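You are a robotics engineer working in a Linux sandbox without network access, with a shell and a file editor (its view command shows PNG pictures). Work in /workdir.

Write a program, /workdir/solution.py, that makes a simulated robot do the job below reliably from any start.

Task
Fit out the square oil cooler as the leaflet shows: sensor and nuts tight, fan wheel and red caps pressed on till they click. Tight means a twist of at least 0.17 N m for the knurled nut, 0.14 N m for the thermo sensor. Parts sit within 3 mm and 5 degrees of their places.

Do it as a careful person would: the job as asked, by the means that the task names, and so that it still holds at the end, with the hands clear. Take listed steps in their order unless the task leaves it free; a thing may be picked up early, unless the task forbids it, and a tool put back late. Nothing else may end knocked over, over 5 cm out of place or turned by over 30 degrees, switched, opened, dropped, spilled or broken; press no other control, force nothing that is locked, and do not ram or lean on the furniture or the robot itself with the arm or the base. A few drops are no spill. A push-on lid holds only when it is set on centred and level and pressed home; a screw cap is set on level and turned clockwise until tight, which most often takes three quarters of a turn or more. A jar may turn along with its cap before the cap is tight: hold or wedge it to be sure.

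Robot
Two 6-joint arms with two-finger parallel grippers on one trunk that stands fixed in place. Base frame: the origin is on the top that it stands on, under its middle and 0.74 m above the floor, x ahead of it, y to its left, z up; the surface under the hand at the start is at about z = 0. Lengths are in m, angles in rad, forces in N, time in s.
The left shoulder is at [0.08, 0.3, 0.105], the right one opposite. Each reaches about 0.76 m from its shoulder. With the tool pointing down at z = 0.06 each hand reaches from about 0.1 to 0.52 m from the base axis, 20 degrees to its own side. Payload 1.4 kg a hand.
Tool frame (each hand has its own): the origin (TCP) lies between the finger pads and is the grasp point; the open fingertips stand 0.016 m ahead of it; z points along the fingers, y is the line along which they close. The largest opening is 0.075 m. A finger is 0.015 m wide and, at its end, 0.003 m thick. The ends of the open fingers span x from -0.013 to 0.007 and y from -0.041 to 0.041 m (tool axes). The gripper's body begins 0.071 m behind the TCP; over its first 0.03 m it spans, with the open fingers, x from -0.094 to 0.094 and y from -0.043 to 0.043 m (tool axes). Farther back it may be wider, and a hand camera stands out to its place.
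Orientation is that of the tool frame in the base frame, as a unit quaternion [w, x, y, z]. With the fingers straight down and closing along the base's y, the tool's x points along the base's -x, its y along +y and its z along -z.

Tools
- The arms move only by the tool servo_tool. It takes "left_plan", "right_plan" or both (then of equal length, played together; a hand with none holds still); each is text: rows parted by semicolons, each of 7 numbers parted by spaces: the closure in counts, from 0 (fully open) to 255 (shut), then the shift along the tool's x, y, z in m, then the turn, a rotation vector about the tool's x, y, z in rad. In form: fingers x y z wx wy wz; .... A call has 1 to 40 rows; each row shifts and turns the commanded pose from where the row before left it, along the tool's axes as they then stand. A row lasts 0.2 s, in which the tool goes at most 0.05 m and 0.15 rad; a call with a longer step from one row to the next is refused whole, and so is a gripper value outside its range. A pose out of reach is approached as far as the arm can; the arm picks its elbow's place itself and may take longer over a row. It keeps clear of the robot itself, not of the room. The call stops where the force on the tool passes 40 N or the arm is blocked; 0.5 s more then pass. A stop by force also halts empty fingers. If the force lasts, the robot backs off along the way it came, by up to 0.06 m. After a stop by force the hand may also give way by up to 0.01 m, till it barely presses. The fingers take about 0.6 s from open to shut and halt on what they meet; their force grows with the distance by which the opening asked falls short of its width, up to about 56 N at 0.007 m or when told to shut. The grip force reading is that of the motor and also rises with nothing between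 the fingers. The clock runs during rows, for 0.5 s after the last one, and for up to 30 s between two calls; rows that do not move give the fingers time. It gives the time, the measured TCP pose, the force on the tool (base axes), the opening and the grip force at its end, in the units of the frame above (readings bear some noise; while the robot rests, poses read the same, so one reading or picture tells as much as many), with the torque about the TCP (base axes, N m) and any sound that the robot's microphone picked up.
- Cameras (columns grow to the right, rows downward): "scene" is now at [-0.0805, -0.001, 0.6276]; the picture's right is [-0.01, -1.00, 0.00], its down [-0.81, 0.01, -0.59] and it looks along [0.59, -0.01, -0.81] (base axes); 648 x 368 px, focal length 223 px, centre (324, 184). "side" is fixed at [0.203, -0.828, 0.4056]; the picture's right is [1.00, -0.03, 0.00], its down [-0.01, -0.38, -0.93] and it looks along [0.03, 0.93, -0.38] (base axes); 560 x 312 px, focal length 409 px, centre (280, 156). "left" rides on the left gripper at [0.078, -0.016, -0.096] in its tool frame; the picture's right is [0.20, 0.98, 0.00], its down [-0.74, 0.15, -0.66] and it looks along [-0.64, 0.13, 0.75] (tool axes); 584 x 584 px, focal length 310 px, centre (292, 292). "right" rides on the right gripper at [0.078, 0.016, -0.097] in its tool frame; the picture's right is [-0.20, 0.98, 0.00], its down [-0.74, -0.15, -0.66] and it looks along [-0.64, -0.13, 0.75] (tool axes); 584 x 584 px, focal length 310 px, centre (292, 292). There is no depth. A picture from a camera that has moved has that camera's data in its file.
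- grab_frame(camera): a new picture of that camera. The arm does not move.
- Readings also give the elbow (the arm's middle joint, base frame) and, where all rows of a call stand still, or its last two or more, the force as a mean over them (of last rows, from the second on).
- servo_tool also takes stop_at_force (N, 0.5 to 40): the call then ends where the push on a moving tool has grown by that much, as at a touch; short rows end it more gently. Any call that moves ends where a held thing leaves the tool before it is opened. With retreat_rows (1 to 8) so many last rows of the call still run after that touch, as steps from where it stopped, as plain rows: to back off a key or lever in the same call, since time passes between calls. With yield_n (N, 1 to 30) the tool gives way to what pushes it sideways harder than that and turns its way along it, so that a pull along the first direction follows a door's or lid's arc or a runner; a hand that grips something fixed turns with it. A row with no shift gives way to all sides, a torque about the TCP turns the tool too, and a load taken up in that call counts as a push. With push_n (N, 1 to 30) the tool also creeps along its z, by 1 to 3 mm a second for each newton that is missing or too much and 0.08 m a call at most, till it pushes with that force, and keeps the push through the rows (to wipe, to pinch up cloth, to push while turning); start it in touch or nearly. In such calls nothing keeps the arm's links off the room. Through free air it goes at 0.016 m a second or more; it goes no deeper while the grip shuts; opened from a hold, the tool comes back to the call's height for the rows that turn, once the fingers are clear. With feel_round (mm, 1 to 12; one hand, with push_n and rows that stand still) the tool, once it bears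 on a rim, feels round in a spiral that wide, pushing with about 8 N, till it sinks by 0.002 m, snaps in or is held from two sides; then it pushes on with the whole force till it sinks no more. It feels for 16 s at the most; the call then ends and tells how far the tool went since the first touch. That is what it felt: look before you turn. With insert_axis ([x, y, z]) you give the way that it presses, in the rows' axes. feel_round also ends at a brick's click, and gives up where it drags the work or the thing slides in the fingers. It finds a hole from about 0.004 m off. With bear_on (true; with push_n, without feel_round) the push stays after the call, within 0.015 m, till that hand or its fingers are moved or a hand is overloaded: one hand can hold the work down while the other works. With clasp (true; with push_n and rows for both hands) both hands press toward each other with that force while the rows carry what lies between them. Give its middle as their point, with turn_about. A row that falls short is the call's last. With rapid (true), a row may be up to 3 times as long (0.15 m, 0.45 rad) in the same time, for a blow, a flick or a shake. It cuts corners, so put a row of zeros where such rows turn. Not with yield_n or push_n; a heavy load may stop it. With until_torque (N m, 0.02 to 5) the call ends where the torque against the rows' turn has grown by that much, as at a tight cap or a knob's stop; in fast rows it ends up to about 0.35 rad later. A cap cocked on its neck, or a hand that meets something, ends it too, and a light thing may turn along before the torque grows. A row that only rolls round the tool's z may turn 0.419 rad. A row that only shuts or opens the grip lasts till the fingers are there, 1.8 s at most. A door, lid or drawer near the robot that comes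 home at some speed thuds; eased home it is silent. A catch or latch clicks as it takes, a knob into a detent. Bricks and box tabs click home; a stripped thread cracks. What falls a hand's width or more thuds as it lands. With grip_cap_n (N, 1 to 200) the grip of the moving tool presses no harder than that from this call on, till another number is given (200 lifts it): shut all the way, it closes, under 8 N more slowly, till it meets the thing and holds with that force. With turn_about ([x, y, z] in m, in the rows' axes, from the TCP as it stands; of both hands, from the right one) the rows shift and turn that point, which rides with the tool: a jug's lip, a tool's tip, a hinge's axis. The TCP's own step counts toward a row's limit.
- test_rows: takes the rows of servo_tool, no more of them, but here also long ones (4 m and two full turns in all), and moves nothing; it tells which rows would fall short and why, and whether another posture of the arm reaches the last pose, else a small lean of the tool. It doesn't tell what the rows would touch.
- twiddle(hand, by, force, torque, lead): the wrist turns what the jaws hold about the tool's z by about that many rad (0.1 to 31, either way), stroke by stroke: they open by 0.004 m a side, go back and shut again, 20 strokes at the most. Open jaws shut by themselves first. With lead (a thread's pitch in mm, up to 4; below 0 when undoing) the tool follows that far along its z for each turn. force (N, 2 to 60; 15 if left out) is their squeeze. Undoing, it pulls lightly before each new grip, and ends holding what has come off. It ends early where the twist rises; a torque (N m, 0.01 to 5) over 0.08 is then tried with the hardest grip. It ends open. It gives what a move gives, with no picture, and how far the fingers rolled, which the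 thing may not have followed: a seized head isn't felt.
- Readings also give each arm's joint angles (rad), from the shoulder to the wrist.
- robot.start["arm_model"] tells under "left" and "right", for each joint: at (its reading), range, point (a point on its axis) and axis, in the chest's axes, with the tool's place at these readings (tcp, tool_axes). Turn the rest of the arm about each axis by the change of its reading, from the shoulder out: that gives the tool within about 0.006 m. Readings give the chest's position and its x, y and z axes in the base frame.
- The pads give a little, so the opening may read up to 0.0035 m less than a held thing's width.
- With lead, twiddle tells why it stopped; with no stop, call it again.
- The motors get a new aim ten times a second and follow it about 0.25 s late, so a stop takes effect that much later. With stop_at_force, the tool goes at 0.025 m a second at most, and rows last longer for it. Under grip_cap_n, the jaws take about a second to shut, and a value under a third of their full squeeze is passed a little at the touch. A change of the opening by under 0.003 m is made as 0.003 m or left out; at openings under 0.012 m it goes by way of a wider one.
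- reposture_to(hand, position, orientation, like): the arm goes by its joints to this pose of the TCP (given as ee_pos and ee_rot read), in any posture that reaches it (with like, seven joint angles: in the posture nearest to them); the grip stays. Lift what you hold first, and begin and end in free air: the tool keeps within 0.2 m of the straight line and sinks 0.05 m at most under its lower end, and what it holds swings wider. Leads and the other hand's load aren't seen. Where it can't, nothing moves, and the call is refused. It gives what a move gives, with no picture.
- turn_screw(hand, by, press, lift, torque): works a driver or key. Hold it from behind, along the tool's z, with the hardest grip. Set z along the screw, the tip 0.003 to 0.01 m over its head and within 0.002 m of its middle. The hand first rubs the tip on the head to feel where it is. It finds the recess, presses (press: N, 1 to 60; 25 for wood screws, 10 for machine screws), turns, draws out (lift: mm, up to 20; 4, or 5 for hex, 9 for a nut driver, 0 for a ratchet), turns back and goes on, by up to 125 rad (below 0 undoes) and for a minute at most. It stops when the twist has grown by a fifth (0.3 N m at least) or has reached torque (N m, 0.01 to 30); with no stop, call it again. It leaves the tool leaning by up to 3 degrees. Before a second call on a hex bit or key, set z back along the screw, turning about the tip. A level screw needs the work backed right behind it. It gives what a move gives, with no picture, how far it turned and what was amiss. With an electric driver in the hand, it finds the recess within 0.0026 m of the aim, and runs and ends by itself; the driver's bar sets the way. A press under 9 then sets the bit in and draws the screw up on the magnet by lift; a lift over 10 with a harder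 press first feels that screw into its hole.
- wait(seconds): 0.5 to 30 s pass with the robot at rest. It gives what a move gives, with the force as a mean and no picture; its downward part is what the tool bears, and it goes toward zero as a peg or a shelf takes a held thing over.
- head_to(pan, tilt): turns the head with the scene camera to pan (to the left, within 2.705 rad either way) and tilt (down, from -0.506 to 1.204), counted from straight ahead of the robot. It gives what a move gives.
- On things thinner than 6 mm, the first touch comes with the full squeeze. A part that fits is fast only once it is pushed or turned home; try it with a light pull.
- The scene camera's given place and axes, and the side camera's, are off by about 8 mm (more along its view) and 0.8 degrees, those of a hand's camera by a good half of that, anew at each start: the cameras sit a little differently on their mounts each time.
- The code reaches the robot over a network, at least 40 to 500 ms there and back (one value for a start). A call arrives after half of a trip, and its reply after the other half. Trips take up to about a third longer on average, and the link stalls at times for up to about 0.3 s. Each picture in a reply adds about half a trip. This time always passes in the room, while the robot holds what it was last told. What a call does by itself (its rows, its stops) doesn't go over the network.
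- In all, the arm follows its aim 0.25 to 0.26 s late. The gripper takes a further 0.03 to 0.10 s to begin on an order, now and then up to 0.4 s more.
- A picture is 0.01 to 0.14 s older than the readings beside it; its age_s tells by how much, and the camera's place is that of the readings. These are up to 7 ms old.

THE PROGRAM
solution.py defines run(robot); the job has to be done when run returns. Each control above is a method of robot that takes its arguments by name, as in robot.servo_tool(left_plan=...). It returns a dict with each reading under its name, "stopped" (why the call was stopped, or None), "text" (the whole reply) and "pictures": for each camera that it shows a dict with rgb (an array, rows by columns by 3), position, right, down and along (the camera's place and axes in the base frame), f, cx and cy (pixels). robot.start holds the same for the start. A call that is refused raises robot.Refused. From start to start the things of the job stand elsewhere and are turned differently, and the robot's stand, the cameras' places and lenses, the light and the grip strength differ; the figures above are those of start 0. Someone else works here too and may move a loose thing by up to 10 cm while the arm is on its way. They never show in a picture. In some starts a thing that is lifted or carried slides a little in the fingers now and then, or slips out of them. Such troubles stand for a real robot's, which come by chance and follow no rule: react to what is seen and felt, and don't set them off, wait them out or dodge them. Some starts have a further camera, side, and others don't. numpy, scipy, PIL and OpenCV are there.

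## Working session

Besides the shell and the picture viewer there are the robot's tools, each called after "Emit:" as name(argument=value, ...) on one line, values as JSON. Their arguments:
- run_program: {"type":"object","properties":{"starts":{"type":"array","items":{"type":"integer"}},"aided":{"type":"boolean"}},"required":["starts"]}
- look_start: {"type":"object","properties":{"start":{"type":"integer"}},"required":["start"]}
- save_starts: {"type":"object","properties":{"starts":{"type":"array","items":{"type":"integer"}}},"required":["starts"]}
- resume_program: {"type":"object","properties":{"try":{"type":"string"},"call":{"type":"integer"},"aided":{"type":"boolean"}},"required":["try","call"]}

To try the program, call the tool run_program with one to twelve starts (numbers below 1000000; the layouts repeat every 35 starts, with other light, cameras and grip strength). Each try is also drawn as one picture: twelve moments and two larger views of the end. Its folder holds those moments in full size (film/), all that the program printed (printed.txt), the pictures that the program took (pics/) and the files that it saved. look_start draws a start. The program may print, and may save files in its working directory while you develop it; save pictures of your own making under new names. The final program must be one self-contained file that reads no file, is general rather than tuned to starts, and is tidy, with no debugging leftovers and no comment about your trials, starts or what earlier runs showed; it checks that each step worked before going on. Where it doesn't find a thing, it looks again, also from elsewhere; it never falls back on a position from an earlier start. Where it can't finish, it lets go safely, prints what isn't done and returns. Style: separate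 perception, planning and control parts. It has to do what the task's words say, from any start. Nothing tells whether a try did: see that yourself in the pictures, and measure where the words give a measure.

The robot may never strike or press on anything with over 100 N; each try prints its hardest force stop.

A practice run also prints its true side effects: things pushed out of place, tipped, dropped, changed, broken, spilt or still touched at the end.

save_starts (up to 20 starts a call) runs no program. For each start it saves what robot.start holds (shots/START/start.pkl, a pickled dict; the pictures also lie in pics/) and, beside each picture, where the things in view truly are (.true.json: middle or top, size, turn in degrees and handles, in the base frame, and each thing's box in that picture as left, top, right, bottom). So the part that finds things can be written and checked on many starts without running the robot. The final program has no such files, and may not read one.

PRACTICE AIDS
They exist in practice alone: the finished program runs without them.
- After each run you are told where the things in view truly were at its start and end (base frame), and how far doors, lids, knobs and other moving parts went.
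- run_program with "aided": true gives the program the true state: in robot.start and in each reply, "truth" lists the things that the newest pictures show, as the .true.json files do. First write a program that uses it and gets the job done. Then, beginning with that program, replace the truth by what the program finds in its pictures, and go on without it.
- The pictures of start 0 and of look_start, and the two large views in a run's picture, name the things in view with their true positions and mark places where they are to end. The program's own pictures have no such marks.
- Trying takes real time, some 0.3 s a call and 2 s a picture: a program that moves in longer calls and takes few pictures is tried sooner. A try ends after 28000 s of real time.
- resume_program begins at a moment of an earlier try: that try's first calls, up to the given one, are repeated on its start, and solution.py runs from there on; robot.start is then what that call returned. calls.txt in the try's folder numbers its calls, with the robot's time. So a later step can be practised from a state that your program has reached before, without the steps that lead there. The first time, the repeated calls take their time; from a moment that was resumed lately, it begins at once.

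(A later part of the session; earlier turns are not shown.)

```bash
cd /workdir && cat src/e_belief.py src/f_scene.py src/g_finder.py
```

```text
# ======================================================================================
# Perception: what is believed about arms, cameras and things, and how pictures change it
# ======================================================================================

class Belief:
    """An extended Kalman filter. Each member owns a slot of it and takes its corrections."""

    def __init__(self):
        self.members, self.covariance = [], np.zeros((0, 0))

    def enrol(self, member, covariance):
        first = len(self.covariance)
        self.members.append(member)
        self.covariance = block_diag(self.covariance, covariance)
        return slice(first, len(self.covariance))

    def forget(self, slot, covariance, kept=0.0):
        self.covariance[slot] *= kept
        self.covariance[:, slot] *= kept
        self.covariance[slot, slot] += covariance

    def redefine(self, slot, slope):
        self.covariance[slot] = slope @ self.covariance
        self.covariance[:, slot] = self.covariance @ slope.T

    def learn(self, link, observer, information, pull):
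        """Takes in a measure of the twist by which the link is off, as the observer sees it."""
        back, slope = inverse(link.frame(observer)), link.slope(observer)
        cross = self.covariance @ slope.T
        gain = cross @ np.linalg.inv(np.eye(6) + information @ slope @ cross)
        change = np.zeros(len(cross))
        for _ in range(2):
            bent = to_twist(back @ link.frame(observer)) - slope @ change
            step = gain @ (pull - information @ bent) - change
            change += step
            for member in self.members:
                member.correct(step[member.slot])
        self.covariance -= gain @ information @ cross.T
        self.covariance = (self.covariance + self.covariance.T) / 2


class Base:
    def __init__(self):
        self.belief = Belief()

    def frame(self):
        return np.eye(4)

    def jacobian(self):
        return np.zeros((6, len(self.belief.covariance)))


class Link:
    """A pose that rides on a parent and is known only roughly."""

    def __init__(self, parent, local, covariance):
        self.parent, self.local, self.belief = parent, local, parent.belief
        self.slot = self.belief.enrol(self, covariance)

    def frame(self, observer=None):
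        frame = self.parent.frame() @ self.local
        return frame if observer is None else inverse(observer.frame()) @ frame

    def jacobian(self):
        out = self.parent.jacobian()
        out[:, self.slot] = adjoint(self.frame())
        return out

    def slope(self, observer):
        return adjoint(inverse(self.frame())) @ (self.jacobian() - observer.jacobian())

    def doubt(self, observer):
        slope = self.slope(observer)
        return slope @ self.belief.covariance @ slope.T

    def correct(self, change):
        self.local = self.local @ from_twist(change)

    def loosen(self, covariance):
        self.belief.forget(self.slot, covariance, kept=1.0)

    def put(self, parent, local, covariance):
        self.parent, self.local = parent, local
        self.belief.forget(self.slot, covariance)

    def pass_to(self, parent):
        self.belief.redefine(self.slot, self.slope(parent))
        self.parent, self.local = parent, self.frame(parent)


def flat_spread(shift, turn):
    """The doubt about a thing that stands on something level."""
    return spread(shift, shift, 0.1 * MM, 0.05 * DEG, 0.05 * DEG, turn)


class Thing(Link):
    def __init__(self, kind, base):
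        super().__init__(base, np.eye(4), np.zeros((6, 6)))
        self.kind, self.known = kind, False

    def put(self, parent, local, covariance):
        super().put(parent, local, covariance)
        self.known = True

    @property
    def place(self):
        return self.frame()[:3, 3]

    def distance(self, points):
        local = apply(inverse(self.frame()), points)
        return np.min([bulk.distance(local) for bulk in self.kind.bulks], 0)

    def drift(self, shift, turn):
        """The doubt that comes of its sliding over a level surface."""
        level = adjoint(pose(matrix=self.frame()[:3, :3].T))
        return level @ flat_spread(shift, turn) @ level.T


class Hand:
    """An arm's readings and their errors: a lasting fault at each joint, and a passing play."""
    USUAL_FAULTS = mm((0, 0, -2, 0, -15, 0), (0, 0, 0, 0, 12, 0), *[[0] * 6] * 5)
    FAULT_SIZES = mm((8, 8, 3, 5, 10, 8), (1.5, 1.5, 1.5, 3, 15, 3), (1.5, 1.5, 1.5, 8, 8, 8),
                     (1.5, 1.5, 1.5, 6, 35, 6), (1, 1, 1, 4, 4, 30), (1, 1, 1, 55, 8, 8), (1, 1, 1, 3, 3, 3))
    PLAY = spread(*mm(4, 3, 3, 4, 4, 6))
    MOUNTS = {"left": from_twist(mm(78.3, -16.35, -96.8, -599.4, -488.1, 1303.7)),
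              "right": from_twist(mm(78.3, 16.35, -96.8, -515.0, -632.3, 1689.8))}

    def __init__(self, side, base, reply):
        self.side, self.belief = side, base.belief
        self.slot = self.belief.enrol(self, block_diag(self.PLAY, spread(*self.FAULT_SIZES.ravel())))
        self.play, self.faults = np.zeros(6), [from_twist(fault) for fault in self.USUAL_FAULTS]
        self.camera = Link(self, self.MOUNTS[side], spread(*mm(3, 3, 5), *[0.3 * DEG] * 3))
        self.fingers = Link(self, np.eye(4), np.zeros((6, 6)))
        self.posture, self.force = np.zeros(6), np.zeros(3)
        self.note(reply)

    def note(self, reply):
        def reading(name):
            return np.array(reply[f"{self.side}_{name}"], float)

        posture, force = self.posture, self.force
        self.read_pose = pose(reading("ee_pos"), Rotation.from_quat(np.roll(reading("ee_rot"), -1)).as_matrix())
        self.posture = joint_angles(self.side, self.read_pose)
        self.width, self.squeeze = float(reading("width")), float(reading("grip_force"))
        self.force, self.torque = reading("wrist_force"), reading("ft_torque")
        self.unsettle(0.01 + norm(self.posture - posture) / 0.6 + (norm(self.force - force) / 15) ** 2)

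    def unsettle(self, amount):
        kept = np.exp(-amount)
        self.play *= kept
        self.belief.forget(slice(self.slot.start, self.slot.start + 6), (1 - kept ** 2) * self.PLAY, kept)
        self.frames = self.frames_at(self.posture)

    def frames_at(self, postures):
        return link_frames(self.side, postures + self.play, self.faults)

    def tool_at(self, postures):
        return self.frames_at(postures)[-1]

    def posture_for(self, tools):
        """The joint readings at which the tool truly has these poses."""
        postures = joint_angles(self.side, tools)
        for _ in range(3):
            postures = joint_angles(self.side, tools @ inverse(self.tool_at(postures)) @ tool_pose(self.side, postures))
        return postures

    def frame(self):
        return self.frames[-1]

    def jacobian(self):
        joints = [adjoint(frame)[:, 3 + axis, None] for frame, axis in zip(self.frames, AXES)]
        seats = [frame @ turned(axis, -angle) for frame, axis, angle in zip(self.frames, AXES, self.posture + self.play)]
        out = np.zeros((6, len(self.belief.covariance)))
        out[:, self.slot] = np.hstack(joints + [adjoint(frame) for frame in seats + self.frames[-1:]])
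        return out

    def correct(self, change):
        self.play += change[:6]
        self.faults = [fault @ from_twist(twist) for fault, twist in zip(self.faults, change[6:].reshape(7, 6))]
        self.frames = self.frames_at(self.posture)


class View:
    """A picture with its camera. It holds until the camera, or what it shows, moves."""
    ENOUGH, PLENTY = 0.5, 0.68      # shares of an outline that lie on edges

    def __init__(self, scene, camera, picture):
        self.scene, self.camera, self.picture = scene, camera, picture

    def robot_covers(self):
        covers, back = [], inverse(self.camera.frame())
        for hand in self.scene.hands.values():
            if hand.camera is self.camera:
                covers.append((gripper_blocks(hand.width), back @ hand.frame()))
            else:
                covers.append(([Balls(*robot_balls(hand.side, hand.frames, hand.width))], back))
        return covers

    def covers(self, thing, guess):
        """The solids that may stand between the camera and a thing."""
        def cone(kind, frame):
            middle = apply(frame, UP * kind.height / 2)
            size = np.hypot(kind.radius, kind.height / 2) / norm(middle)
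            return unit(middle), np.arcsin(size) if size < 1 else np.pi

        covers, (way, width) = self.robot_covers(), cone(thing.kind, guess)
        for other in self.scene.known():
            frame = other.frame(self.camera)
            other_way, other_width = cone(other.kind, frame)
            if other is not thing and way @ other_way > np.cos(min(np.pi, width + other_width)):
                covers.append((other.kind.solids, frame))
        return covers

    def share(self, thing):
        guess = thing.frame(self.camera)
        return Outline(self.picture, thing.kind.solids, guess, self.covers(thing, guess)).share

    def match(self, thing, doubt):
        guess = thing.frame(self.camera)
        doubt = doubt + spread(*[0.7 * MM] * 3, *[0.2 * DEG] * 3)
        return fit_outline(self.picture, thing.kind.solids, guess, doubt, self.covers(thing, guess))

    def accept(self, link, fit, size, roughness):
        """Learns from a fit, allowing for the faults of an outline of that size."""
        eye, size = inverse(fit.frame)[:3, 3], size * np.sqrt(fit.share)
        faults = spread(1, 1, 1, *[1.3 / size] * 3)
        faults[:3, :3] += np.outer(eye, eye) / size ** 2
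        damping = np.linalg.inv(np.eye(6) + fit.information @ faults * roughness ** 2)
        link.belief.learn(link, self.camera, damping @ fit.information, damping @ fit.pull)

    def locate(self, thing, leeway=None):
        """Whether the thing is where it is believed to be, or within a leeway. Refines the belief."""
        if leeway is None:
            leeway = thing.drift(5 * MM, 4 * DEG * bool(thing.kind.folds))
        doubt = 1.5 * thing.doubt(self.camera)
        fit, moved = self.match(thing, doubt), False
        if fit.share and (fit.support < self.PLENTY or fit.surprise > 4):
            other = self.match(thing, doubt + leeway)
            if other.merit > fit.merit + 0.03 / np.sqrt(fit.share) or fit.surprise > 4:
                fit, moved = other, True
        found = fit.support > self.ENOUGH and fit.share > 0.05 + 0.1 * moved and fit.surprise < 5
        if found:
            thing.loosen(leeway * moved)
            self.accept(thing, fit, thing.kind.radius, thing.kind.roughness)
        return found

    def review(self, reach, skip=()):
        """Locates the things on the bench that are in plain view, and forgets those that are gone."""
        for thing in self.scene.known():
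            away = norm(thing.frame(self.camera)[:3, 3])
            if thing.parent is self.scene.base and thing not in skip and away < min(reach, 50 * thing.kind.radius):
                share = self.share(thing)
                if share > 0.3 and not self.locate(thing) and share > 0.6 and thing.kind in PARTS + CLUTTER:
                    thing.known = False


class Scene:
    def __init__(self, robot):
        self.robot, self.base = robot, Base()
        self.hands = {side: Hand(side, self.base, robot.start) for side in BASES}
        self.head = Link(self.base, np.eye(4), np.zeros((6, 6)))
        self.head_camera = Link(self.head, np.eye(4), spread(*mm(6, 6, 10), *[0.6 * DEG] * 3))
        self.things = [Thing(kind, self.base) for kind in KINDS for _ in range(kind.count)]
        self.bench, self.cooler = self.all(BENCH) + self.all(COOLER)
        self.pictures = {name: Picture(robot.start["pictures"][name]) for name in ("scene", *BASES)}
        for hand in self.hands.values():
            self.calibrate(hand)

    def all(self, kind):
        return [thing for thing in self.things if thing.kind is kind]

    def known(self):
        return [thing for thing in self.things if thing.known]

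    def note(self, reply):
        for hand in self.hands.values():
            hand.note(reply)

    def view(self, name):
        if name in self.hands:
            return View(self, self.hands[name].camera, self.pictures[name])
        self.head.local = self.pictures[name].read_pose
        return View(self, self.head_camera, self.pictures[name])

    def look(self, name):
        self.pictures[name] = Picture(self.robot.grab_frame(camera=name)["pictures"][name])
        return self.view(name)

    def calibrate(self, hand):
        """Learns how a hand's camera sits from how it sees the open fingers."""
        view, fingers = self.view(hand.side), hand.fingers
        fit = fit_outline(view.picture, finger_outline(hand.width), fingers.frame(hand.camera),
                          fingers.doubt(hand.camera))
        if fit.support > 0.7:
            view.accept(fingers, fit, 40 * MM, 0.15 * MM)

    def clearance(self, spots, without=()):
        """How far spots on the bench are from the nearest thing that stands on it."""
        return np.min([bulk.distance(spots) for bulk in ROBOT_STANDS]
                      + [thing.distance(spots) for thing in self.known()
                         if thing.parent is self.base and thing not in without], 0)

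    def free_spots(self, step, room, without=()):
        middle, half = BENCH_TOP.middle, BENCH_TOP.half - room
        grid = np.mgrid[-half[0]:half[0]:step, -half[1]:half[1]:step, :1].reshape(3, -1).T
        spots = apply(self.bench.frame(), grid + middle) * (1, 1, 0)
        return spots[self.clearance(spots, without) > room]


# ======================================================================================
# Perception: finding things by their colours
# ======================================================================================

def ring(radius, z, count=8):
    return mm(*wreath(count, radius, z, 0))[:, :3]


def oblong(x, y, z):
    return mm(*[(x * i, y * j, z) for i in (-1, -0.5, 0, 0.5, 1) for j in (-1, 0, 1) if j or abs(i) == 1])


# For each kind its tint, points that have the tint, and points round it that have not.
LOOKS = {
    COOLER: ("grey", [oblong(122, 68, 44), oblong(60, 25, 44)], oblong(165, 110, 25)),
    SHROUD: ("black", [ring(68, 30, 16), ring(18, 6, 6)], ring(125, 30, 12)),
    GUARD: ("black", [ring(13, 12)], ring(38, 8, 12)),
    TRAY: ("red", [oblong(45, 38, 15)], oblong(85, 78, 15)),
    WHEEL: ("orange", [ring(12, 20, 4), ring(48, 8, 12)], ring(80, 8, 12)),
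    MOTOR: ("steel", [ring(9, 26, 4), ring(19, 26)], ring(42, 16, 10)),
    INSULATOR: ("black", [ring(9, 6, 5), ring(5, 26, 5)], ring(36, 16, 10)),
    SENSOR: ("brass", [ring(9, 13)], ring(27, 12, 10)),
    CAP: ("red", [ring(9, 11)], ring(25, 8, 10)),
    NUT: ("brass", [ring(8, 12)], ring(23, 10, 10)),
    SPACER: ("black", [ring(6.5, 8)], ring(19, 6, 10)),
}


def ramp(value, start, end):
    return np.clip((value - start) / (end - start), 0, 1)


class Finder:
    """Looks in one view for the things whose places are not known."""

    def __init__(self, view):
        self.view, self.scene, self.picture = view, view.scene, view.picture
        self.back = inverse(view.camera.frame())
        self.tints = self.tint_maps(self.open_pixels())

    def pixels(self, points):
        return self.picture.project(apply(self.back, points))

    def open_pixels(self):
        """A mask of where the bench top is not hidden by anything known."""
        size, cell = self.picture.size, 6
        grid = np.stack(np.meshgrid(*[np.arange(cell / 2, length, cell) for length in size]), -1)
        rays, eye = self.picture.rays(grid.reshape(-1, 2)), inverse(self.back)
        points = rays * ((eye[2, 3] - 10 * MM) / np.maximum(-rays @ eye[2, :3], 0.1))[:, None]
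        covers = self.view.robot_covers() + [(thing.kind.solids, self.back @ thing.frame())
                                             for thing in self.scene.known() if thing.kind is not GUARD]
        on_bench = BENCH_TOP.distance(apply(inverse(self.back @ self.scene.bench.frame()), points)) < 10 * MM
        mask = (on_bench & ~hidden(covers, points, np.zeros(3))).reshape(grid.shape[:2])
        return cv2.resize(mask.astype(np.float32), tuple(size)) > 0.9

    def tint_maps(self, mask):
        """How much each pixel has each tint, judged against the bench top's colour."""
        shade = np.log(self.picture.smooth + 6)
        bench = (shade[mask] if mask.sum() > 1000 else shade.reshape(-1, 3))[::7]
        shade = shade - np.median(bench[bench.mean(1) >= np.median(bench.mean(1))], 0)
        light, red, yellow = shade.mean(2), shade[..., 0] - shade[..., 1], shade[..., 1] - shade[..., 2]
        black = ramp(light, -0.5, -0.85) * ramp(yellow, 0.25, 0.1) * ramp(red, 0.25, 0.12)
        tints = {"red": ramp(red, 0.45, 0.85) * ramp(yellow, 0.55, 0.25),
                 "orange": ramp(red, 0.35, 0.55) * ramp(yellow, 0.4, 0.7),
                 "brass": ramp(yellow, 0.12, 0.33) * ramp(red, 0.5, 0.35),
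                 "steel": ramp(red + yellow, -0.05, -0.15), "black": black,
                 "grey": np.maximum(black, ramp(red + yellow, -0.04, -0.11))}
        return {name: (tint * mask).astype(np.float32) for name, tint in tints.items()}

    def proposals(self, kind):
        """Likely poses of a kind of thing, as pairs of score and pose."""
        tint, inner, outer = LOOKS[kind]
        spots = self.scene.free_spots(3 * MM + kind.radius / 15, min(kind.radius / 3, 20 * MM))
        spots = spots[self.picture.contains(self.pixels(spots)) & (norm(apply(self.back, spots)) < 50 * kind.radius)]
        if not len(spots):
            return []

        def mean(points):
            pixels = self.pixels(spots[:32000, None] + points).astype(np.float32)
            return cv2.remap(self.tints[tint], pixels, None, cv2.INTER_LINEAR).mean(1)

        turns = turned(2, np.arange(0, 180 if kind.folds in (1, 2) else 1, 12) * DEG)
        table = np.array([mean(apply(turn, np.vstack(inner))) - mean(apply(turn, outer)) for turn in turns])
        scores, out = table.max(0), []
        while len(out) < kind.count + 2 + 3 * (kind.radius < 20 * MM) and scores.max() > 0.45:
            best = scores.argmax()
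            near = norm(spots[:len(scores)] - spots[best]) < 1.6 * kind.radius
            middle = spots[:len(scores)][near & (scores > scores[best] - 0.03)].mean(0)
            out.append((scores[best], pose(middle) @ turns[table[:, best].argmax()]))
            scores[near] = 0
        return out

    def trial(self, thing, frame):
        """Fits a thing that is seen in a direction, however unsure the camera's own pose is."""
        kind, camera = thing.kind, self.view.camera
        turn = {0: 0, 1: 8, 2: 30}.get(kind.folds, 90 / max(kind.folds, 1)) * DEG
        Link.put(thing, self.scene.base, frame, flat_spread(50 * MM, turn + 1e-4))
        sight = unit(inverse(thing.frame(camera))[:3, 3])
        across = block_diag(np.eye(3) - np.outer(sight, sight), np.zeros((3, 3))) / (3 * MM + kind.radius / 18) ** 2
        return self.view.match(thing, np.linalg.inv(np.linalg.inv(thing.doubt(camera)) + across))

    def unknown(self, kind):
        return next((thing for thing in self.scene.all(kind) if not thing.known), None)

    def discover(self, kinds):
        """Fits all proposals; where two kinds claim one place, the better fit has it."""
        claims = []
        for kind in filter(self.unknown, kinds):
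            for score, frame in self.proposals(kind):
                for yaw in (0, np.pi) if kind.folds == 1 else (0,):
                    fit = self.trial(self.unknown(kind), frame @ turned(2, yaw))
                    if fit.support > 0.55 and fit.share > 0.5:
                        claims.append((fit.merit + 0.2 * score, kind, fit.frame))
        for _, kind, seen in sorted(claims, key=lambda claim: -claim[0]):
            eye, thing = self.view.camera.frame(), self.unknown(kind)
            ray = eye[:3, :3] @ seen[:3, 3]
            place = eye[:3, 3] - ray * eye[2, 3] / ray[2]
            if thing and self.scene.clearance(place) > min(kind.radius / 2, 20 * MM):
                fit = self.trial(thing, upright(*place, yaw_of(eye @ seen)))
                if fit.support > View.ENOUGH:
                    self.view.accept(thing, fit, kind.radius, kind.roughness)
                    thing.known = True


def discover(view):
    """Finds what it can of the things that are not known, the large ones first."""
    for large in (True, False):
        kinds = {thing.kind for thing in view.scene.things if not thing.known}
        kinds = [kind for kind in LOOKS if kind in kinds and (kind.radius > 50 * MM) == large]
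        if set(kinds) & set(PARTS):
            Finder(view).discover(kinds)


def find_room(view):
    """Whether the bench and its leaflets are known, after this view from the head."""
    scene, bench = view.scene, view.scene.bench

    def find(thing, frames, doubt):
        fits = []
        for frame in frames:
            Link.put(thing, scene.base, frame, doubt)
            fits.append(view.match(thing, thing.doubt(view.camera)))
        best = int(np.argmax([fit.merit * (fit.share > 0.3) for fit in fits]))
        if fits[best].support > 0.62 and fits[best].share > 0.3:
            thing.put(scene.base, frames[best], doubt)
            view.accept(thing, fits[best], thing.kind.radius, thing.kind.roughness)

    if not bench.known:
        find(bench, [upright(0, y) for y in np.arange(0.3, 1.2, 0.1)], flat_spread(40 * MM, 0.5 * DEG))
    for leaflet, sides in zip(scene.all(LEAFLET), ((-0.35, -0.5, -0.65), (-0.95, -1.1, -1.25))):
        if bench.known and not leaflet.known:
            find(leaflet, [bench.frame() @ upright(0.52, y) for y in sides], flat_spread(45 * MM, 1.5 * DEG))
    return all(thing.known for thing in scene.all(LEAFLET))
```

```bash
cd /workdir && cat src/h_space.py src/i_grasps.py
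```

```text
# ======================================================================================
# Planning: free room and ways through it
# ======================================================================================

PARKED = np.array([0.0, -0.4, 0.0, 1.35, 0.0, 0.0])     # where an arm waits while the other one works
LIFT = np.array([0, -1, 0, 0, 0, 0])


class Setback(Exception):
    """A step that did not work out."""


def line_of(start, goal, step):
    count = int(np.ceil(np.abs(goal - start).max() / step + 1e-9))
    return np.linspace(start, goal, count + 1)[1:]


class Space:
    """The room that one arm has, at a given opening of its fingers."""

    def __init__(self, scene, hand, width=None, without=(), loaded=True):
        self.hand, self.width = hand, hand.width if width is None else width
        things = [thing for thing in scene.known() if thing not in without]
        self.floor = 0.0 if scene.cooler.known else 0.09
        self.load = [np.c_[apply(thing.local, thing.kind.balls[:, :3]), thing.kind.balls[:, 3]]
                     for thing in things if thing.parent is hand and loaded]
        bulks = [(np.eye(4), bulk) for bulk in ROBOT_STANDS]
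        bulks += [(frame, bulk) for thing in things if thing.parent is not hand
                  for frame in [thing.frame()] for bulk in thing.kind.bulks]
        self.backs = np.array([inverse(frame @ pose(bulk.middle))[:3] for frame, bulk in bulks], np.float32)
        self.halves = np.array([bulk.half for _, bulk in bulks], np.float32)
        self.roundings = np.array([bulk.rounding for _, bulk in bulks], np.float32)
        other, = (other for other in scene.hands.values() if other is not hand)
        self.other = robot_balls(other.side, other.frames_at(PARKED), other.width)

    def gaps(self, postures):
        """For each posture its distance from the table, the two arms, and each obstacle."""
        centres, radii = robot_balls(self.hand.side, self.hand.frames_at(postures), self.width, self.load)

        def to_balls(first, others, sizes):
            squares = (norm(centres[:, first:, None]) ** 2 + norm(others)[..., None, :] ** 2
                       - 2 * centres[:, first:] @ np.swapaxes(others, -1, -2))
            return (np.sqrt(np.abs(squares)) - sizes - radii[first:, None]).min((1, 2))

        x, y, z = (np.maximum(np.abs(centres.astype(np.float32) @ self.backs[:, i, :3].T + self.backs[:, i, 3])
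                              - self.halves[:, i], 0) for i in range(3))
        beside = np.maximum(np.sqrt(x * x + y * y) - self.roundings, 0)
        return np.c_[(centres[..., 2] - radii).min(1) - self.floor, to_balls(0, *self.other) - 20 * MM,
                     to_balls(12, centres[:, :4], radii[:4] - 10 * MM),
                     (np.sqrt(beside * beside + z * z) - radii[:, None].astype(np.float32))[:, 1:].min(1)]

    def route(self, start, goal):
        """Postures to pass on a way that keeps well clear, as far as its two ends allow."""
        ends = np.array([start, goal])
        end_gaps, end_places = self.gaps(ends), self.hand.tool_at(ends)[:, :3, 3]
        margins = np.r_[75, np.full(end_gaps.shape[1] - 1, 20)] * MM

        def clear(postures):
            away = norm(self.hand.tool_at(postures)[:, None, :3, 3] - end_places)
            needs = (end_gaps - 1.5 * MM + 0.2 * np.maximum(away - 10 * MM, 0)[..., None]).min(1)
            return (self.gaps(postures) > np.minimum(needs, margins)).all(1)

        chance = np.random.default_rng(0)
        stops = np.array([end + LIFT * angle for end in ends for angle in (0.08, 0.18, 0.3, 0.45)])
        for count in (0, 60, 250):
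            extra = (start + chance.uniform(-0.2, 1.2, (count, 1)).clip(0, 1) * (goal - start)
                     + chance.uniform(0, 1, (count, 1)) * chance.normal(0.5 * LIFT, 0.35, (count, 6)))
            nodes = np.vstack([stops, extra]).clip(LOWEST + 0.12, HIGHEST - 0.08)
            nodes = np.vstack([ends, nodes[clear(nodes)]])
            lengths = norm((nodes[:, None] - nodes) * (1, 1, 1, 0.7, 0.5, 0.3)) + 0.03
            checked = set()
            for _ in range(150):
                before = dijkstra(lengths, indices=1, return_predecessors=True)[1]
                if before[0] < 0:
                    break
                way = [0]
                while way[-1] != 1:
                    way.append(before[way[-1]])
                for a, b in set(zip(way, way[1:])) - checked:
                    checked.add((a, b))
                    if not clear(line_of(nodes[a], nodes[b], 0.03)).all():
                        lengths[a, b] = lengths[b, a] = 0
                if lengths[way[:-1], way[1:]].all():
                    return nodes[way]
        raise Setback("no free way for the arm")


# ======================================================================================
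# Planning: grips, seats and views
# ======================================================================================

PINCH = mm(-1.5, 0, 11)     # the middle of the fingertips, in the tool's frame
HEADINGS = np.arange(36) * 10 * DEG
LEANS = np.arange(-175, 181, 5) * DEG
HOVER = 20 * MM


def tool_over(point, heading, lean):
    """The tool with its fingertips at a point, leaning ahead from straight down."""
    return pose(point) @ turned(2, heading) @ turned(1, -lean) @ FINGERS_DOWN @ pose(-PINCH)


@dataclass
class Hold:
    """How a kind of part is held: at what height, how wide it is there (mm), and how hard (N)."""
    height: float
    width: float
    force: float
    play: float = 16.0

    def __post_init__(self):
        self.height, self.width, self.opening = mm(self.height, self.width, self.width + self.play)

    def point(self, lean):
        return UP * (self.height + 1.5 * MM * abs(np.sin(2 * lean)))


HOLDS = {SENSOR: Hold(14, 23.4, 30), CAP: Hold(9, 26, 28), SPACER: Hold(8, 20, 20), NUT: Hold(11, 24, 25),
         SHROUD: Hold(44, 4, 50, 21), MOTOR: Hold(19, 48, 40), WHEEL: Hold(20.5, 42, 50), GUARD: Hold(10.5, 37.2, 45)}


def grips(kind, lean):
    """The poses that the tool may take on a part, in the part's frame."""
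    point = HOLDS[kind].point(lean)
    if kind is SHROUD:
        walls = (np.arange(4)[:, None] * 90 + (-12, 0, 12)).reshape(-1, 1) * DEG
        return (turned(2, walls) @ tool_over(point + mm(68.4, 0, 0), np.array([90, -90]) * DEG, lean)).reshape(-1, 4, 4)
    return tool_over(point, HEADINGS[3::6] if kind is SENSOR else HEADINGS, lean)


def ease(space, tools, heights):
    """How well, from 0 to 1, the arm can take each pose of the tool at all these heights above it."""
    postures = space.hand.posture_for(np.array([raised(tools, height) for height in heights]))
    room = joint_room(postures).min(0) - 0.03
    out, able = np.zeros(room.shape), room > 0
    if able.any():
        gaps = space.gaps(postures[:, able].reshape(-1, 6))
        gaps[:, 0] = np.where(gaps[:, 0] > 1 * MM, 1, -1)
        gap = gaps.min(1).reshape(len(heights), -1).min(0)
        slant = np.arccos(-tools[able][:, 2, 2].clip(-1, 1))
        out[able] = (np.sqrt(ramp(gap, 2 * MM, 16 * MM)) * ramp(room[able], -0.05, 0.09)
                     * (1 - 0.12 * np.abs(postures[0][able][:, 5])) / (1 + (slant / 0.7) ** 2))
    return out


@dataclass(eq=False)
class Seat:
    """Where a part's foot ends up on its host, and how far above that (mm) it meets its guide
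    and ceases to be led down."""
    kind: Kind
    host: object
    place: np.ndarray
    entry: float = 0.0
    stop: float = 0.0
    thing: Thing = None
    done: bool = False

    def __post_init__(self):
        self.entry, self.stop = mm(self.entry, self.stop)

    def frame(self, turn=0.0):
        return self.host.frame() @ pose(self.place) @ turned(2, turn)

    def offset(self, thing):
        return inverse(self.frame()) @ thing.frame()

    @property
    def turns(self):
        return HEADINGS[::9] if self.kind.folds == 4 and self.entry else HEADINGS


def leaflet_seats(scene):
    """The seats in the leaflet's order; within a step, those nearer to the robot first."""
    cooler, (shroud,), (motor,) = scene.cooler, scene.all(SHROUD), scene.all(MOTOR)
    steps = [[Seat(SENSOR, cooler, mm(*SENSOR_BOSS, 47.4), 8, 4.4)],
             [Seat(CAP, cooler, mm(*port, 51.5), 12.5, 2.5) for port in PORTS],
             [Seat(SPACER, cooler, mm(*corner, 45), 93, 14) for corner in CORNERS],
             [Seat(SHROUD, cooler, mm(0, 0, 57), 81)],
             [Seat(MOTOR, shroud, mm(0, 0, 4), 10)],
             [Seat(WHEEL, motor, mm(0, 0, 28), 12, 2)],
             [Seat(GUARD, cooler, mm(0, 0, 117), 21)],
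             [Seat(NUT, cooler, mm(*corner, 121), 17, 6) for corner in CORNERS]]
    return [seat for step in steps for seat in sorted(step, key=lambda seat: stretch(scene, seat))]


def stretch(scene, item):
    """How far a thing or seat is from the arm that stands nearest to the cooler."""
    base = min(BASES.values(), key=lambda base: norm(scene.cooler.place - base))
    return norm((item.frame()[:3, 3] - base)[:2])


@dataclass
class Move:
    """A way to take a part and set it somewhere."""
    score: float = 0.0
    hand: Hand = None
    grip: np.ndarray = None
    seat: Seat = None
    turn: float = 0.0


def best_move(moves):
    return max(moves, key=lambda move: move.score, default=Move())


class MovePlanner:
    """Plans a part's next move: onto its seat, or else to a spot from where it can get there."""

    def __init__(self, scene, thing, seat):
        self.scene, self.thing, self.seat, self.hold = scene, thing, seat, HOLDS[thing.kind]
        self.clear = thing.kind.height - self.hold.height + 5 * MM

    def taking_ease(self, hand, tools):
        space = Space(self.scene, hand, self.hold.opening, [self.thing])
        return ease(space, tools, (0, self.clear, self.clear + HOVER))

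    def takings(self, hand, frame):
        """The grips that a hand can take on the part if it lies so, and how well."""
        choice = np.array([grips(self.thing.kind, lean) for lean in LEANS])
        tools, scores = frame @ choice, np.zeros(choice.shape[:2])
        level = (tools[..., 2, 2] < -0.65) & (np.abs(tools[..., 2, 1]) < 0.2)
        scores[level] = self.taking_ease(hand, tools[level])
        keep = scores > 0
        if self.thing.kind.folds != 4:
            keep &= scores == scores.max(1, keepdims=True)
        return choice[keep], scores[keep]

    def setting(self, hand, choice, scores, seat):
        if not len(choice):
            return Move()
        space = Space(self.scene, hand, self.hold.width + 10 * MM, [self.thing])
        table = ease(space, seat.frame(seat.turns) @ choice[:, None], (seat.stop, seat.entry + HOVER))
        table = np.sqrt(table * scores[:, None])
        grip, turn = np.unravel_index(table.argmax(), table.shape)
        return Move(table.max(), hand, choice[grip], seat, seat.turns[turn])

    def direct(self, frame):
        return best_move(self.setting(hand, *self.takings(hand, frame), self.seat) for hand in self.scene.hands.values())

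    def spots(self, hand):
        """A few free spots on the bench, handy for this arm and for the one that fits the parts."""
        scene, radius = self.scene, self.thing.kind.radius
        spots = scene.free_spots(10 * MM, radius + 12 * MM, [self.thing])
        fitter = min(BASES.values(), key=lambda base: norm(scene.cooler.place - base))
        merit = ramp(scene.clearance(spots, [self.thing]) - radius, -20 * MM, 60 * MM)
        for base in (fitter, BASES[hand.side]):
            away = norm((spots - base)[:, :2])
            merit *= ramp(away, 0.12, 0.25) * ramp(away, 0.7, 0.38)
        for _ in range(8):
            if merit.any():
                yield spots[merit.argmax()]
                merit[norm(spots - spots[merit.argmax()]) < 45 * MM] = 0

    def relay(self, hand, choice, scores):
        moves = []
        for spot in self.spots(hand) if len(choice) else ():
            move = self.setting(hand, choice, scores, Seat(self.thing.kind, self.scene.base, spot))
            if move.score:
                moves.append(replace(move, score=min(move.score, self.direct(pose(spot)).score + 0.01)))
                if moves[-1].score > 0.8 * move.score > 0.3:
                    break
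        return best_move(moves)

    def plan(self, aside=False):
        thing = self.thing
        if isinstance(thing.parent, Hand):
            options, worth = [(thing.parent, inverse(thing.local)[None], np.ones(1))], 0.0
        else:
            options, worth = [(hand, *self.takings(hand, thing.frame())) for hand in self.scene.hands.values()], 0.4
        move = Move() if aside else best_move(self.setting(*option, self.seat) for option in options)
        if move.score <= 0.8 * worth:
            other = best_move(self.relay(*option) for option in options)
            move = other if move.score <= worth * other.score else move
        if not move.score:
            raise Setback(f"there is no way to move the {thing.kind.name}")
        return move


@dataclass
class Swing:
    """The headings through which a hand can turn a screw part, and one to come and go at."""
    hand: Hand
    lean: float
    first: float
    last: float
    home: float


def plan_swing(scene, seat):
    hold, swings = HOLDS[seat.kind], []
    for hand, lean in itertools.product(scene.hands.values(), np.arange(0, 36, 5) * DEG):
        space = Space(scene, hand, hold.width + 10 * MM, [seat.thing])
        tools = seat.frame() @ tool_over(hold.point(lean), HEADINGS, lean)
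        free = ease(space, tools, (0, seat.stop)) > 0.12
        coming = ease(space, tools, (seat.stop + seat.kind.height - hold.height + HOVER,))
        for start in np.flatnonzero(free & ~np.roll(free, 1)):
            run = start + np.arange(np.argmin(np.roll(free, -start)))
            home = run[coming[run % 36].argmax()]
            if coming[home % 36] and len(run) > (7 if seat.kind.folds else 4):
                swings.append(Swing(hand, lean, *np.array([run[-1], start, home]) * 10 * DEG))
    if not swings:
        raise Setback(f"there is no room to turn the {seat.kind.name}")
    return max(swings, key=lambda swing: swing.first - swing.last - 1.5 * swing.lean)


class Search:
    """Chooses views of the spots where a thing may be, and keeps track of what has been seen."""

    def __init__(self, scene, chance, around=None):
        self.scene, self.chance = scene, chance
        self.spots = scene.free_spots(28 * MM, 8 * MM) + UP * 8 * MM
        self.hope = ramp(np.min([norm(self.spots - base) for base in BASES.values()], 0), 0.9, 0.55)
        if around is not None:
            self.hope *= 0.01 + np.exp(-(norm((self.spots - around)[:, :2]) / 0.11) ** 2)

    def sights(self, hand, tools):
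        picture, fingers = self.scene.pictures[hand.side], gripper_blocks(hand.width)
        things = [(thing.kind.solids, thing.frame()) for thing in self.scene.known() if thing.kind.height > 50 * MM]
        for tool in tools:
            camera = tool @ hand.camera.local
            points = apply(inverse(camera), self.spots)
            yield (picture.contains(picture.project(points), 40) * ramp(norm(points), 0.52, 0.3)
                   * ~hidden(things + [(fingers, tool)], self.spots, camera[:3, 3]))

    def next_view(self):
        views = []
        for hand in self.scene.hands.values():
            postures = self.chance.uniform((-1.7, -0.7, -0.8, 0.9, -0.4, -1.5), (1.7, 0.9, 0.6, 1.45, 0.4, 1.5), (600, 6))
            tools = hand.tool_at(postures)
            postures = postures[(np.abs(tools[:, 2, 3] - 0.21) < 0.045) & (tools[:, 2, 2] < -0.75)]
            postures = postures[Space(self.scene, hand).gaps(postures).min(1) > 35 * MM][:50]
            views += [(sight @ self.hope / (1 + 0.1 * norm(posture - hand.posture)), hand, posture)
                      for posture, sight in zip(postures, self.sights(hand, hand.tool_at(postures)))]
        if not views:
            raise Setback("there is no room to look about")
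        return max(views, key=lambda view: view[0])[1:]

    def note_view(self, hand):
        self.hope *= 1 - 0.9 * next(self.sights(hand, [hand.frame()]))
```

```bash
cd /workdir && cat src/j_control.py src/k_job.py
```

```text
# ======================================================================================
# Control
# ======================================================================================

def between(start, goal, share):
    twist = to_twist(inverse(start) @ goal)
    return start @ from_twist(twist * share)


class Arm:
    """Moves one arm. Poses are true ones, postures are joint readings. Rows are queued, then played."""
    FRICTION = mm(4, 8, 8, 6.5, 5.5, 5.5)    # by how much a joint trails its command
    FULL_WIDTH = 75 * MM

    def __init__(self, robot, scene, side):
        self.robot, self.scene, self.side, self.hand = robot, scene, side, scene.hands[side]
        self.closure, self.rows = 0, []
        self.forget_aim()

    @property
    def load(self):
        return next((thing for thing in self.scene.things if thing.parent is self.hand), None)

    def forget_aim(self):
        self.aim, self.wanted, self.lead = self.hand.read_pose, self.hand.posture, np.zeros(6)

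    def trim(self, gain):
        """In free air: takes what the arm is off its aim into the next commands."""
        self.aim = between(self.aim, tool_pose(self.side, self.hand.posture + self.lead), gain)

    def lag(self):
        return self.hand.frame()[:3, 3] - self.hand.tool_at(self.wanted)[:3, 3]

    def queue_postures(self, postures, pace=1):
        for wanted in postures:
            self.lead = np.clip(self.lead + 2 * (wanted - self.wanted), -self.FRICTION, self.FRICTION)
            aim = tool_pose(self.side, np.clip(wanted + self.lead, LOWEST + 0.01, HIGHEST - 0.01))
            whole = to_twist(inverse(self.aim) @ aim) / pace
            count = int(max(norm(whole[:3]) / 0.048, norm(whole[3:]) / 0.145)) + 1
            aims = [between(self.aim, aim, share) for share in np.linspace(0, 1, count + 1)]
            self.rows += [(self.closure, to_twist(inverse(a) @ b)) for a, b in zip(aims, aims[1:])]
            self.aim, self.wanted = aim, wanted

    def queue_poses(self, tools, pace=1):
        self.queue_postures(self.posture_for(tools), pace)

    def queue_opening(self, width):
        self.closure = int(np.clip(round(255 * (1 - width / self.FULL_WIDTH)), 0, 255))
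        self.rows.append((self.closure, np.zeros(6)))

    def play(self, **options):
        """Plays the queued rows. Returns the last reply, or raises where the load has slipped out."""
        rows, self.rows = self.rows, []
        for first in range(0, len(rows), 40):
            plan = "; ".join(f"{closure} " + " ".join(f"{value:.6f}" for value in twist)
                             for closure, twist in rows[first:first + 40])
            reply = self.robot.servo_tool(**{f"{self.side}_plan": plan}, **options)
            self.scene.note(reply)
            if reply["stopped"] or "out of reach" in reply["text"]:
                self.forget_aim()
                break
        load = self.load
        if load and self.hand.width < 0.4 * HOLDS[load.kind].width:
            load.pass_to(self.scene.base)
            load.known = False
            raise Setback(f"the {load.kind.name} slipped out of the fingers")
        return reply

    def posture_for(self, tools):
        postures = self.hand.posture_for(np.array(tools))
        if np.min(joint_room(postures)) < -0.03:
            raise Setback("a pose is out of the arm's reach")
        return postures

    def travel(self, goal):
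        """Goes to a posture by a free way, starting and ending gently."""
        width = max(self.hand.width, self.FULL_WIDTH * (1 - self.closure / 255))
        way = Space(self.scene, self.hand, width).route(self.hand.posture, goal)
        self.trim(0.7)
        for start, end in zip(way, way[1:]):
            tools = self.hand.tool_at(np.linspace(start, end, 9))
            steps = np.array([to_twist(inverse(a) @ b) for a, b in zip(tools, tools[1:])])
            count = int(8 * max(norm(steps[:, :3]).max() / 0.031, norm(steps[:, 3:]).max() / 0.095)) + 2
            shares = np.arange(1, count + 1)[:, None] / count
            self.queue_postures(start + shares ** 2 * (3 - 2 * shares) * (end - start))
        self.play()
        if norm(self.hand.frame()[:3, 3] - self.hand.tool_at(goal)[:3, 3]) > 20 * MM:
            raise Setback("the arm was held up on its way")

    def glide(self, goal, step=8 * MM, gain=0.6):
        """Goes to a pose in a straight line, by about one step a row. In touch, give no gain."""
        start = self.hand.tool_at(self.wanted)
        twist = to_twist(inverse(start) @ goal)
        count = int(max(norm(twist[:3]), 0.1 * norm(twist[3:])) / step) + 1
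        self.trim(gain)
        self.queue_poses([between(start, goal, (row + 1) / count) for row in range(count)])
        return self.play()

    def rise(self, height, gain):
        self.glide(raised(self.hand.tool_at(self.wanted), height), 10 * MM, gain)

    def open(self, width):
        self.queue_opening(width)
        self.play()

    def shut(self, force, **options):
        self.queue_opening(0)
        self.play(grip_cap_n=force, **options)


# ======================================================================================
# The job
# ======================================================================================

PITCHES = {SENSOR: 1.5 * MM, NUT: 1.1 * MM}
PRESSED = (CAP, WHEEL)


class Job:
    def __init__(self, robot):
        self.robot, self.scene = robot, Scene(robot)
        self.arms = {hand: Arm(robot, self.scene, side) for side, hand in self.scene.hands.items()}
        self.chance = np.random.default_rng(0)
        self.seats = []

    # ---- looking ----

    def use(self, hand):
        """The arm of a hand, with the other one out of its way."""
        for other, arm in self.arms.items():
            if other is not hand and norm(other.posture - PARKED) > 0.15:
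                arm.travel(PARKED)
        return self.arms.get(hand)

    def survey(self):
        scene = self.scene
        view = scene.view("scene")
        for pan in (0.4, 0.0, 0.8, -0.3):
            if find_room(view):
                break
            scene.note(self.robot.head_to(pan=pan, tilt=0.9))
            view = scene.look("scene")
        if not find_room(view):
            raise Setback("the bench and its leaflets are not to be seen")
        for side in BASES:
            scene.view(side).review(1.0)
        for hand, arm in self.arms.items():
            arm.travel(hand.posture + 0.35 * LIFT)
        self.search([thing for thing in scene.things if thing.kind in PARTS], 10)
        if not scene.cooler.known:
            raise Setback("the oil cooler is not to be found")
        self.seats = leaflet_seats(scene)

    def search(self, things, looks, around=None):
        search = Search(self.scene, self.chance, around)
        for _ in range(looks):
            if all(thing.known for thing in things):
                break
            hand, posture = search.next_view()
            self.use(hand).travel(posture)
            view = self.scene.look(hand.side)
            view.review(1.0)
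            discover(view)
            search.note_view(hand)

    def find(self, thing):
        if not thing.known:
            self.search([thing], 12, thing.place)
        if not thing.known:
            raise Setback(f"the {thing.kind.name} is not to be found")

    def look_at_part(self, arm, thing):
        view = self.scene.look(arm.side)
        there = thing.known = view.locate(thing)
        view.review(0.26, [thing])
        discover(view)
        if not there:
            raise Setback(f"the {thing.kind.name} is not where it was")

    def look_at_work(self, arm):
        """Locates the cooler and the large parts on it."""
        scene, view = self.scene, self.scene.look(arm.side)
        parts = [seat.thing for seat in self.seats if seat.done and seat.kind in (SHROUD, MOTOR, GUARD)]
        found = [view.locate(scene.cooler)] + [view.locate(part, spread(*[0] * 6)) for part in parts]
        if not any(found):
            scene.cooler.known = False
            raise Setback("the oil cooler is not where it was")
        return view

    def look_at_load(self, arm, seat):
        thing = arm.load
        if seat.entry:
            view = self.look_at_work(arm)
        else:
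            view = self.scene.look(arm.side)
            view.review(0.35)
            discover(view)
        slide = adjoint(inverse(thing.local) @ pose(PINCH))
        thing.loosen(slide @ spread(*mm(0.4, 0.3, 0.3), *[0.4 * DEG] * 3) @ slide.T)
        if not view.locate(thing, slide @ spread(*mm(4, 1, 4), *np.array([3, 10, 5]) * DEG) @ slide.T):
            raise Setback(f"the {thing.kind.name} is not to be seen in the fingers")

    # ---- taking and setting down ----

    def take(self, thing, seat):
        planner = MovePlanner(self.scene, thing, seat)
        move, hold, clear = planner.plan(), planner.hold, planner.clear
        arm = self.use(move.hand)

        def tool(height):
            return raised(thing.frame() @ move.grip, height)

        arm.queue_opening(hold.opening)
        arm.travel(arm.posture_for(tool(clear + HOVER)))
        self.look_at_part(arm, thing)
        if not planner.taking_ease(move.hand, tool(0)[None]).all():
            raise Setback(f"the {thing.kind.name} needs another grip")
        arm.glide(tool(clear + 3 * MM), 6 * MM)
        self.look_at_part(arm, thing)
        arm.glide(tool(4 * MM), 5 * MM)
        arm.glide(tool(0.7 * MM), 2 * MM)
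        if norm(arm.lag()) < 5 * MM:
            arm.shut(hold.force)
        if abs(move.hand.width - hold.width) > 4.5 * MM:
            arm.open(hold.opening)
            arm.rise(clear + HOVER, 0)
            raise Setback(f"the fingers did not get hold of the {thing.kind.name}")
        thing.pass_to(move.hand)
        nudge = adjoint(inverse(thing.local) @ pose(PINCH))
        thing.loosen(nudge @ spread(*mm(0.8, 1.5, 0.3), 1 * DEG, 1 * DEG, 3 * DEG * bool(thing.kind.folds)) @ nudge.T)
        arm.rise(clear + HOVER, 0)

    def set_down(self, move):
        arm, seat = self.arms[move.hand], move.seat
        thing = arm.load

        def tool(height):
            return raised(seat.frame(move.turn), height) @ inverse(thing.local)

        arm.travel(arm.posture_for(tool(seat.entry + HOVER)))
        self.look_at_load(arm, seat)
        if seat.entry:
            self.enter(arm, seat, tool)
        elif self.scene.clearance(seat.place) < thing.kind.radius + 3 * MM:
            raise Setback("the spot on the bench is not free")
        else:
            arm.glide(tool(6 * MM), 5 * MM)
        if thing.kind in PRESSED:
            seat.done = self.press(arm, tool)
        else:
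            arm.glide(tool(seat.stop - 2.5 * MM), 5 * MM, 0)
        arm.glide(tool(seat.offset(thing)[2, 3]), 8 * MM, 0)
        self.release(arm, seat)

    def enter(self, arm, seat, tool):
        """Brings the held part a little way onto its guide. Where it catches, lifts it and aims anew."""
        thing, depth = arm.load, min(7 * MM, seat.entry - seat.stop)
        arm.glide(tool(seat.entry + 10 * MM), 4 * MM)
        for nudge in [np.zeros(3)] * 2 + list(ring(0.8, 0, 4)) + list(ring(1.5, 0, 5)):
            arm.glide(shifted(tool(seat.entry + 5 * MM), nudge), 1.7 * MM)
            self.look_at_load(arm, seat)
            arm.glide(shifted(tool(seat.entry + 2 * MM), nudge), 1.2 * MM)
            arm.glide(shifted(tool(seat.entry - 6.5 * MM), nudge), 1.4 * MM, 0.5)
            if seat.offset(thing)[2, 3] < seat.entry - depth / 2:
                return
            arm.glide(tool(seat.entry + 10 * MM), 6 * MM, 0)
        raise Setback(f"the {thing.kind.name} does not go on")

    def press(self, arm, tool):
        """Presses ever harder, and tells whether the part clicked home."""
        for beyond in mm(10, 15, 20, 25, 30, 36, 42, 50):
            reply = arm.glide(tool(-beyond), 2.5 * MM, 0)
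            clicked = "snap" in reply["text"] or "click" in reply["text"]
            if clicked or reply["stopped"] or arm.hand.force[2] > 33:
                return clicked
        return False

    def release(self, arm, seat):
        """Lets go, draws back and checks that the part sits where it should."""
        thing, kind = arm.load, seat.kind
        height = seat.offset(thing)[2, 3]
        if seat.entry:
            rest = seat.stop if kind in PITCHES else 0
            thing.put(seat.host, upright(*seat.place + UP * rest, yaw_of(seat.offset(thing))),
                      spread(*mm(0.6, 0.6, 0.4), 0.3 * DEG, 0.3 * DEG, 0.6 * MM / kind.radius))
            seat.thing = thing
        else:
            thing.put(seat.host, upright(*thing.place[:2], 0, yaw_of(thing.frame())), flat_spread(4 * MM, 3 * DEG))
        arm.open(HOLDS[kind].width + 10 * MM)
        arm.rise(max(seat.entry - height, kind.height) - HOLDS[kind].height + 15 * MM, 0.7)
        if seat.entry:
            self.inspect(arm, seat, seat.stop if kind in PITCHES else 0)
        else:
            self.look_at_part(arm, thing)

    def inspect(self, arm, seat, height):
        thing = seat.thing
        seen = self.look_at_work(arm).locate(thing, spread(*mm(2, 2, 6), *[4 * DEG] * 3))
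        offset = raised(seat.offset(thing), -height)
        sits = seen and norm(offset[:3, 3]) < 3 * MM and tilt_of(offset) < 5 * DEG
        if seat.done or sits and thing.kind not in PRESSED:
            seat.done = thing.kind not in PITCHES
        else:
            thing.pass_to(self.scene.base)
            seat.thing, thing.known = None, seen
            raise Setback(f"the {thing.kind.name} is not home")

    # ---- screwing ----

    def tighten(self, seat):
        """Turns a part down its thread stroke by stroke, until it withstands a slow, firm twist."""
        thing, hold, swing = seat.thing, HOLDS[seat.kind], plan_swing(self.scene, seat)
        arm, pitch, opening = self.use(swing.hand), PITCHES[seat.kind], hold.width + 10 * MM
        clear = seat.kind.height - hold.height + HOVER

        def tool(heading, above=0.0):
            height = np.clip(seat.offset(thing)[2, 3], 0, seat.stop) + above
            return seat.frame() @ tool_over(hold.point(swing.lean) + UP * height, heading, swing.lean)

        def heading():
            middle = (swing.first + swing.last) / 2
            return middle + yaw_of(swing.hand.frame() @ inverse(tool(middle)))

        def regrip(force):
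            start = swing.first
            if seat.kind.folds:
                start -= (start - yaw_of(seat.offset(thing)) - 30 * DEG) % (60 * DEG)
            arm.queue_poses(tool(line_of(heading(), start, 0.3), 1 * MM), 3)
            arm.queue_poses([tool(start)])
            arm.shut(force, rapid=True)

        def stroke(end, step, torque):
            start = heading()
            arm.queue_poses(tool(line_of(start, end, step), -2 * MM), 3)
            stopped = "torque" in (arm.play(until_torque=torque, rapid=True)["stopped"] or "")
            angle = heading() - start
            height = max(0, seat.offset(thing)[2, 3] + pitch * angle / (2 * np.pi))
            thing.local = upright(*seat.place + UP * height, heading() - 30 * DEG)
            thing.loosen(spread(0, 0, 0.3 * MM, 0, 0, 5 * DEG))
            arm.queue_opening(opening)
            return stopped, -angle

        def sight():
            seen = self.look_at_work(arm).locate(thing, spread(*mm(1, 1, 3), 2 * DEG, 2 * DEG, 20 * DEG))
            return seen and seat.offset(thing)[2, 3] < 2.5 * MM

        arm.queue_opening(opening)
        arm.travel(arm.posture_for(tool(swing.home, clear)))
        sight()
        arm.glide(tool(swing.home, clear - 10 * MM), 5 * MM)
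        arm.glide(tool(swing.home, 1 * MM), 5 * MM)
        arm.trim(0.6)
        left, tight = 2 * np.pi * (seat.stop / pitch + 2), False
        while left > 0 and not tight:
            regrip(25)
            stopped, angle = stroke(swing.last, 0.24, 0.3)
            left -= max(angle, 0.5)
            if stopped or left <= 0:
                arm.play()
                sight()
                arm.trim(1)
                regrip(45)
                tight, _ = stroke(heading() - 0.45, 0.025, 0.35)
                arm.play()
                arm.trim(1)
        arm.queue_poses(tool(line_of(heading(), swing.home, 0.14), 1 * MM))
        arm.glide(tool(swing.home, clear), 8 * MM, 0)
        seat.done = sight() and tight
        if not seat.done:
            raise Setback(f"the {seat.kind.name} is not tight")

    # ---- the whole ----

    def advance(self, seat, aside):
        """Does the next thing that a seat needs."""
        scene = self.scene
        self.find(scene.cooler)
        held = [arm.load for arm in self.arms.values() if arm.load]
        if held:
            self.set_down(MovePlanner(scene, held[0], seat).plan(aside))
        elif seat.thing and seat.kind in PITCHES:
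            self.tighten(seat)
        elif seat.thing:
            seat.done = True
        else:
            loose = [thing for thing in scene.all(seat.kind) if thing.parent is scene.base]
            thing = min(loose, key=lambda thing: (not thing.known, stretch(scene, thing)))
            self.find(thing)
            self.take(thing, seat)

    def fit(self, seat):
        in_a_row, trouble = 0, None
        for _ in range(24):
            try:
                self.advance(seat, in_a_row >= 2)
                in_a_row = 0
            except Setback as setback:
                print(f"Trying again: {setback}.")
                in_a_row, trouble = in_a_row + 1, setback
            if seat.done:
                return
            if in_a_row > 4:
                break
        raise trouble or Setback(f"the {seat.kind.name} does not get to its place")

    def finish(self):
        """Sets down what is still held, and takes the hands away."""
        for arm in self.arms.values():
            if arm.load:
                seat = next(seat for seat in self.seats if not seat.done)
                self.set_down(MovePlanner(self.scene, arm.load, seat).plan(aside=True))
        self.use(None)


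def run(robot):
    job = Job(robot)
    try:
        job.survey()
        for seat in job.seats:
            job.fit(seat)
    except (Setback, robot.Refused) as setback:
        print(f"Giving up: {setback}.")
    try:
        job.finish()
    except (Setback, robot.Refused) as setback:
        print(f"The hands are not clear: {setback}.")
    missing = [seat.kind.name for seat in job.seats if not seat.done] if job.seats else ["everything"]
    print("Not done: " + ", ".join(missing) + "." if missing else "The oil cooler is fitted out.")
```

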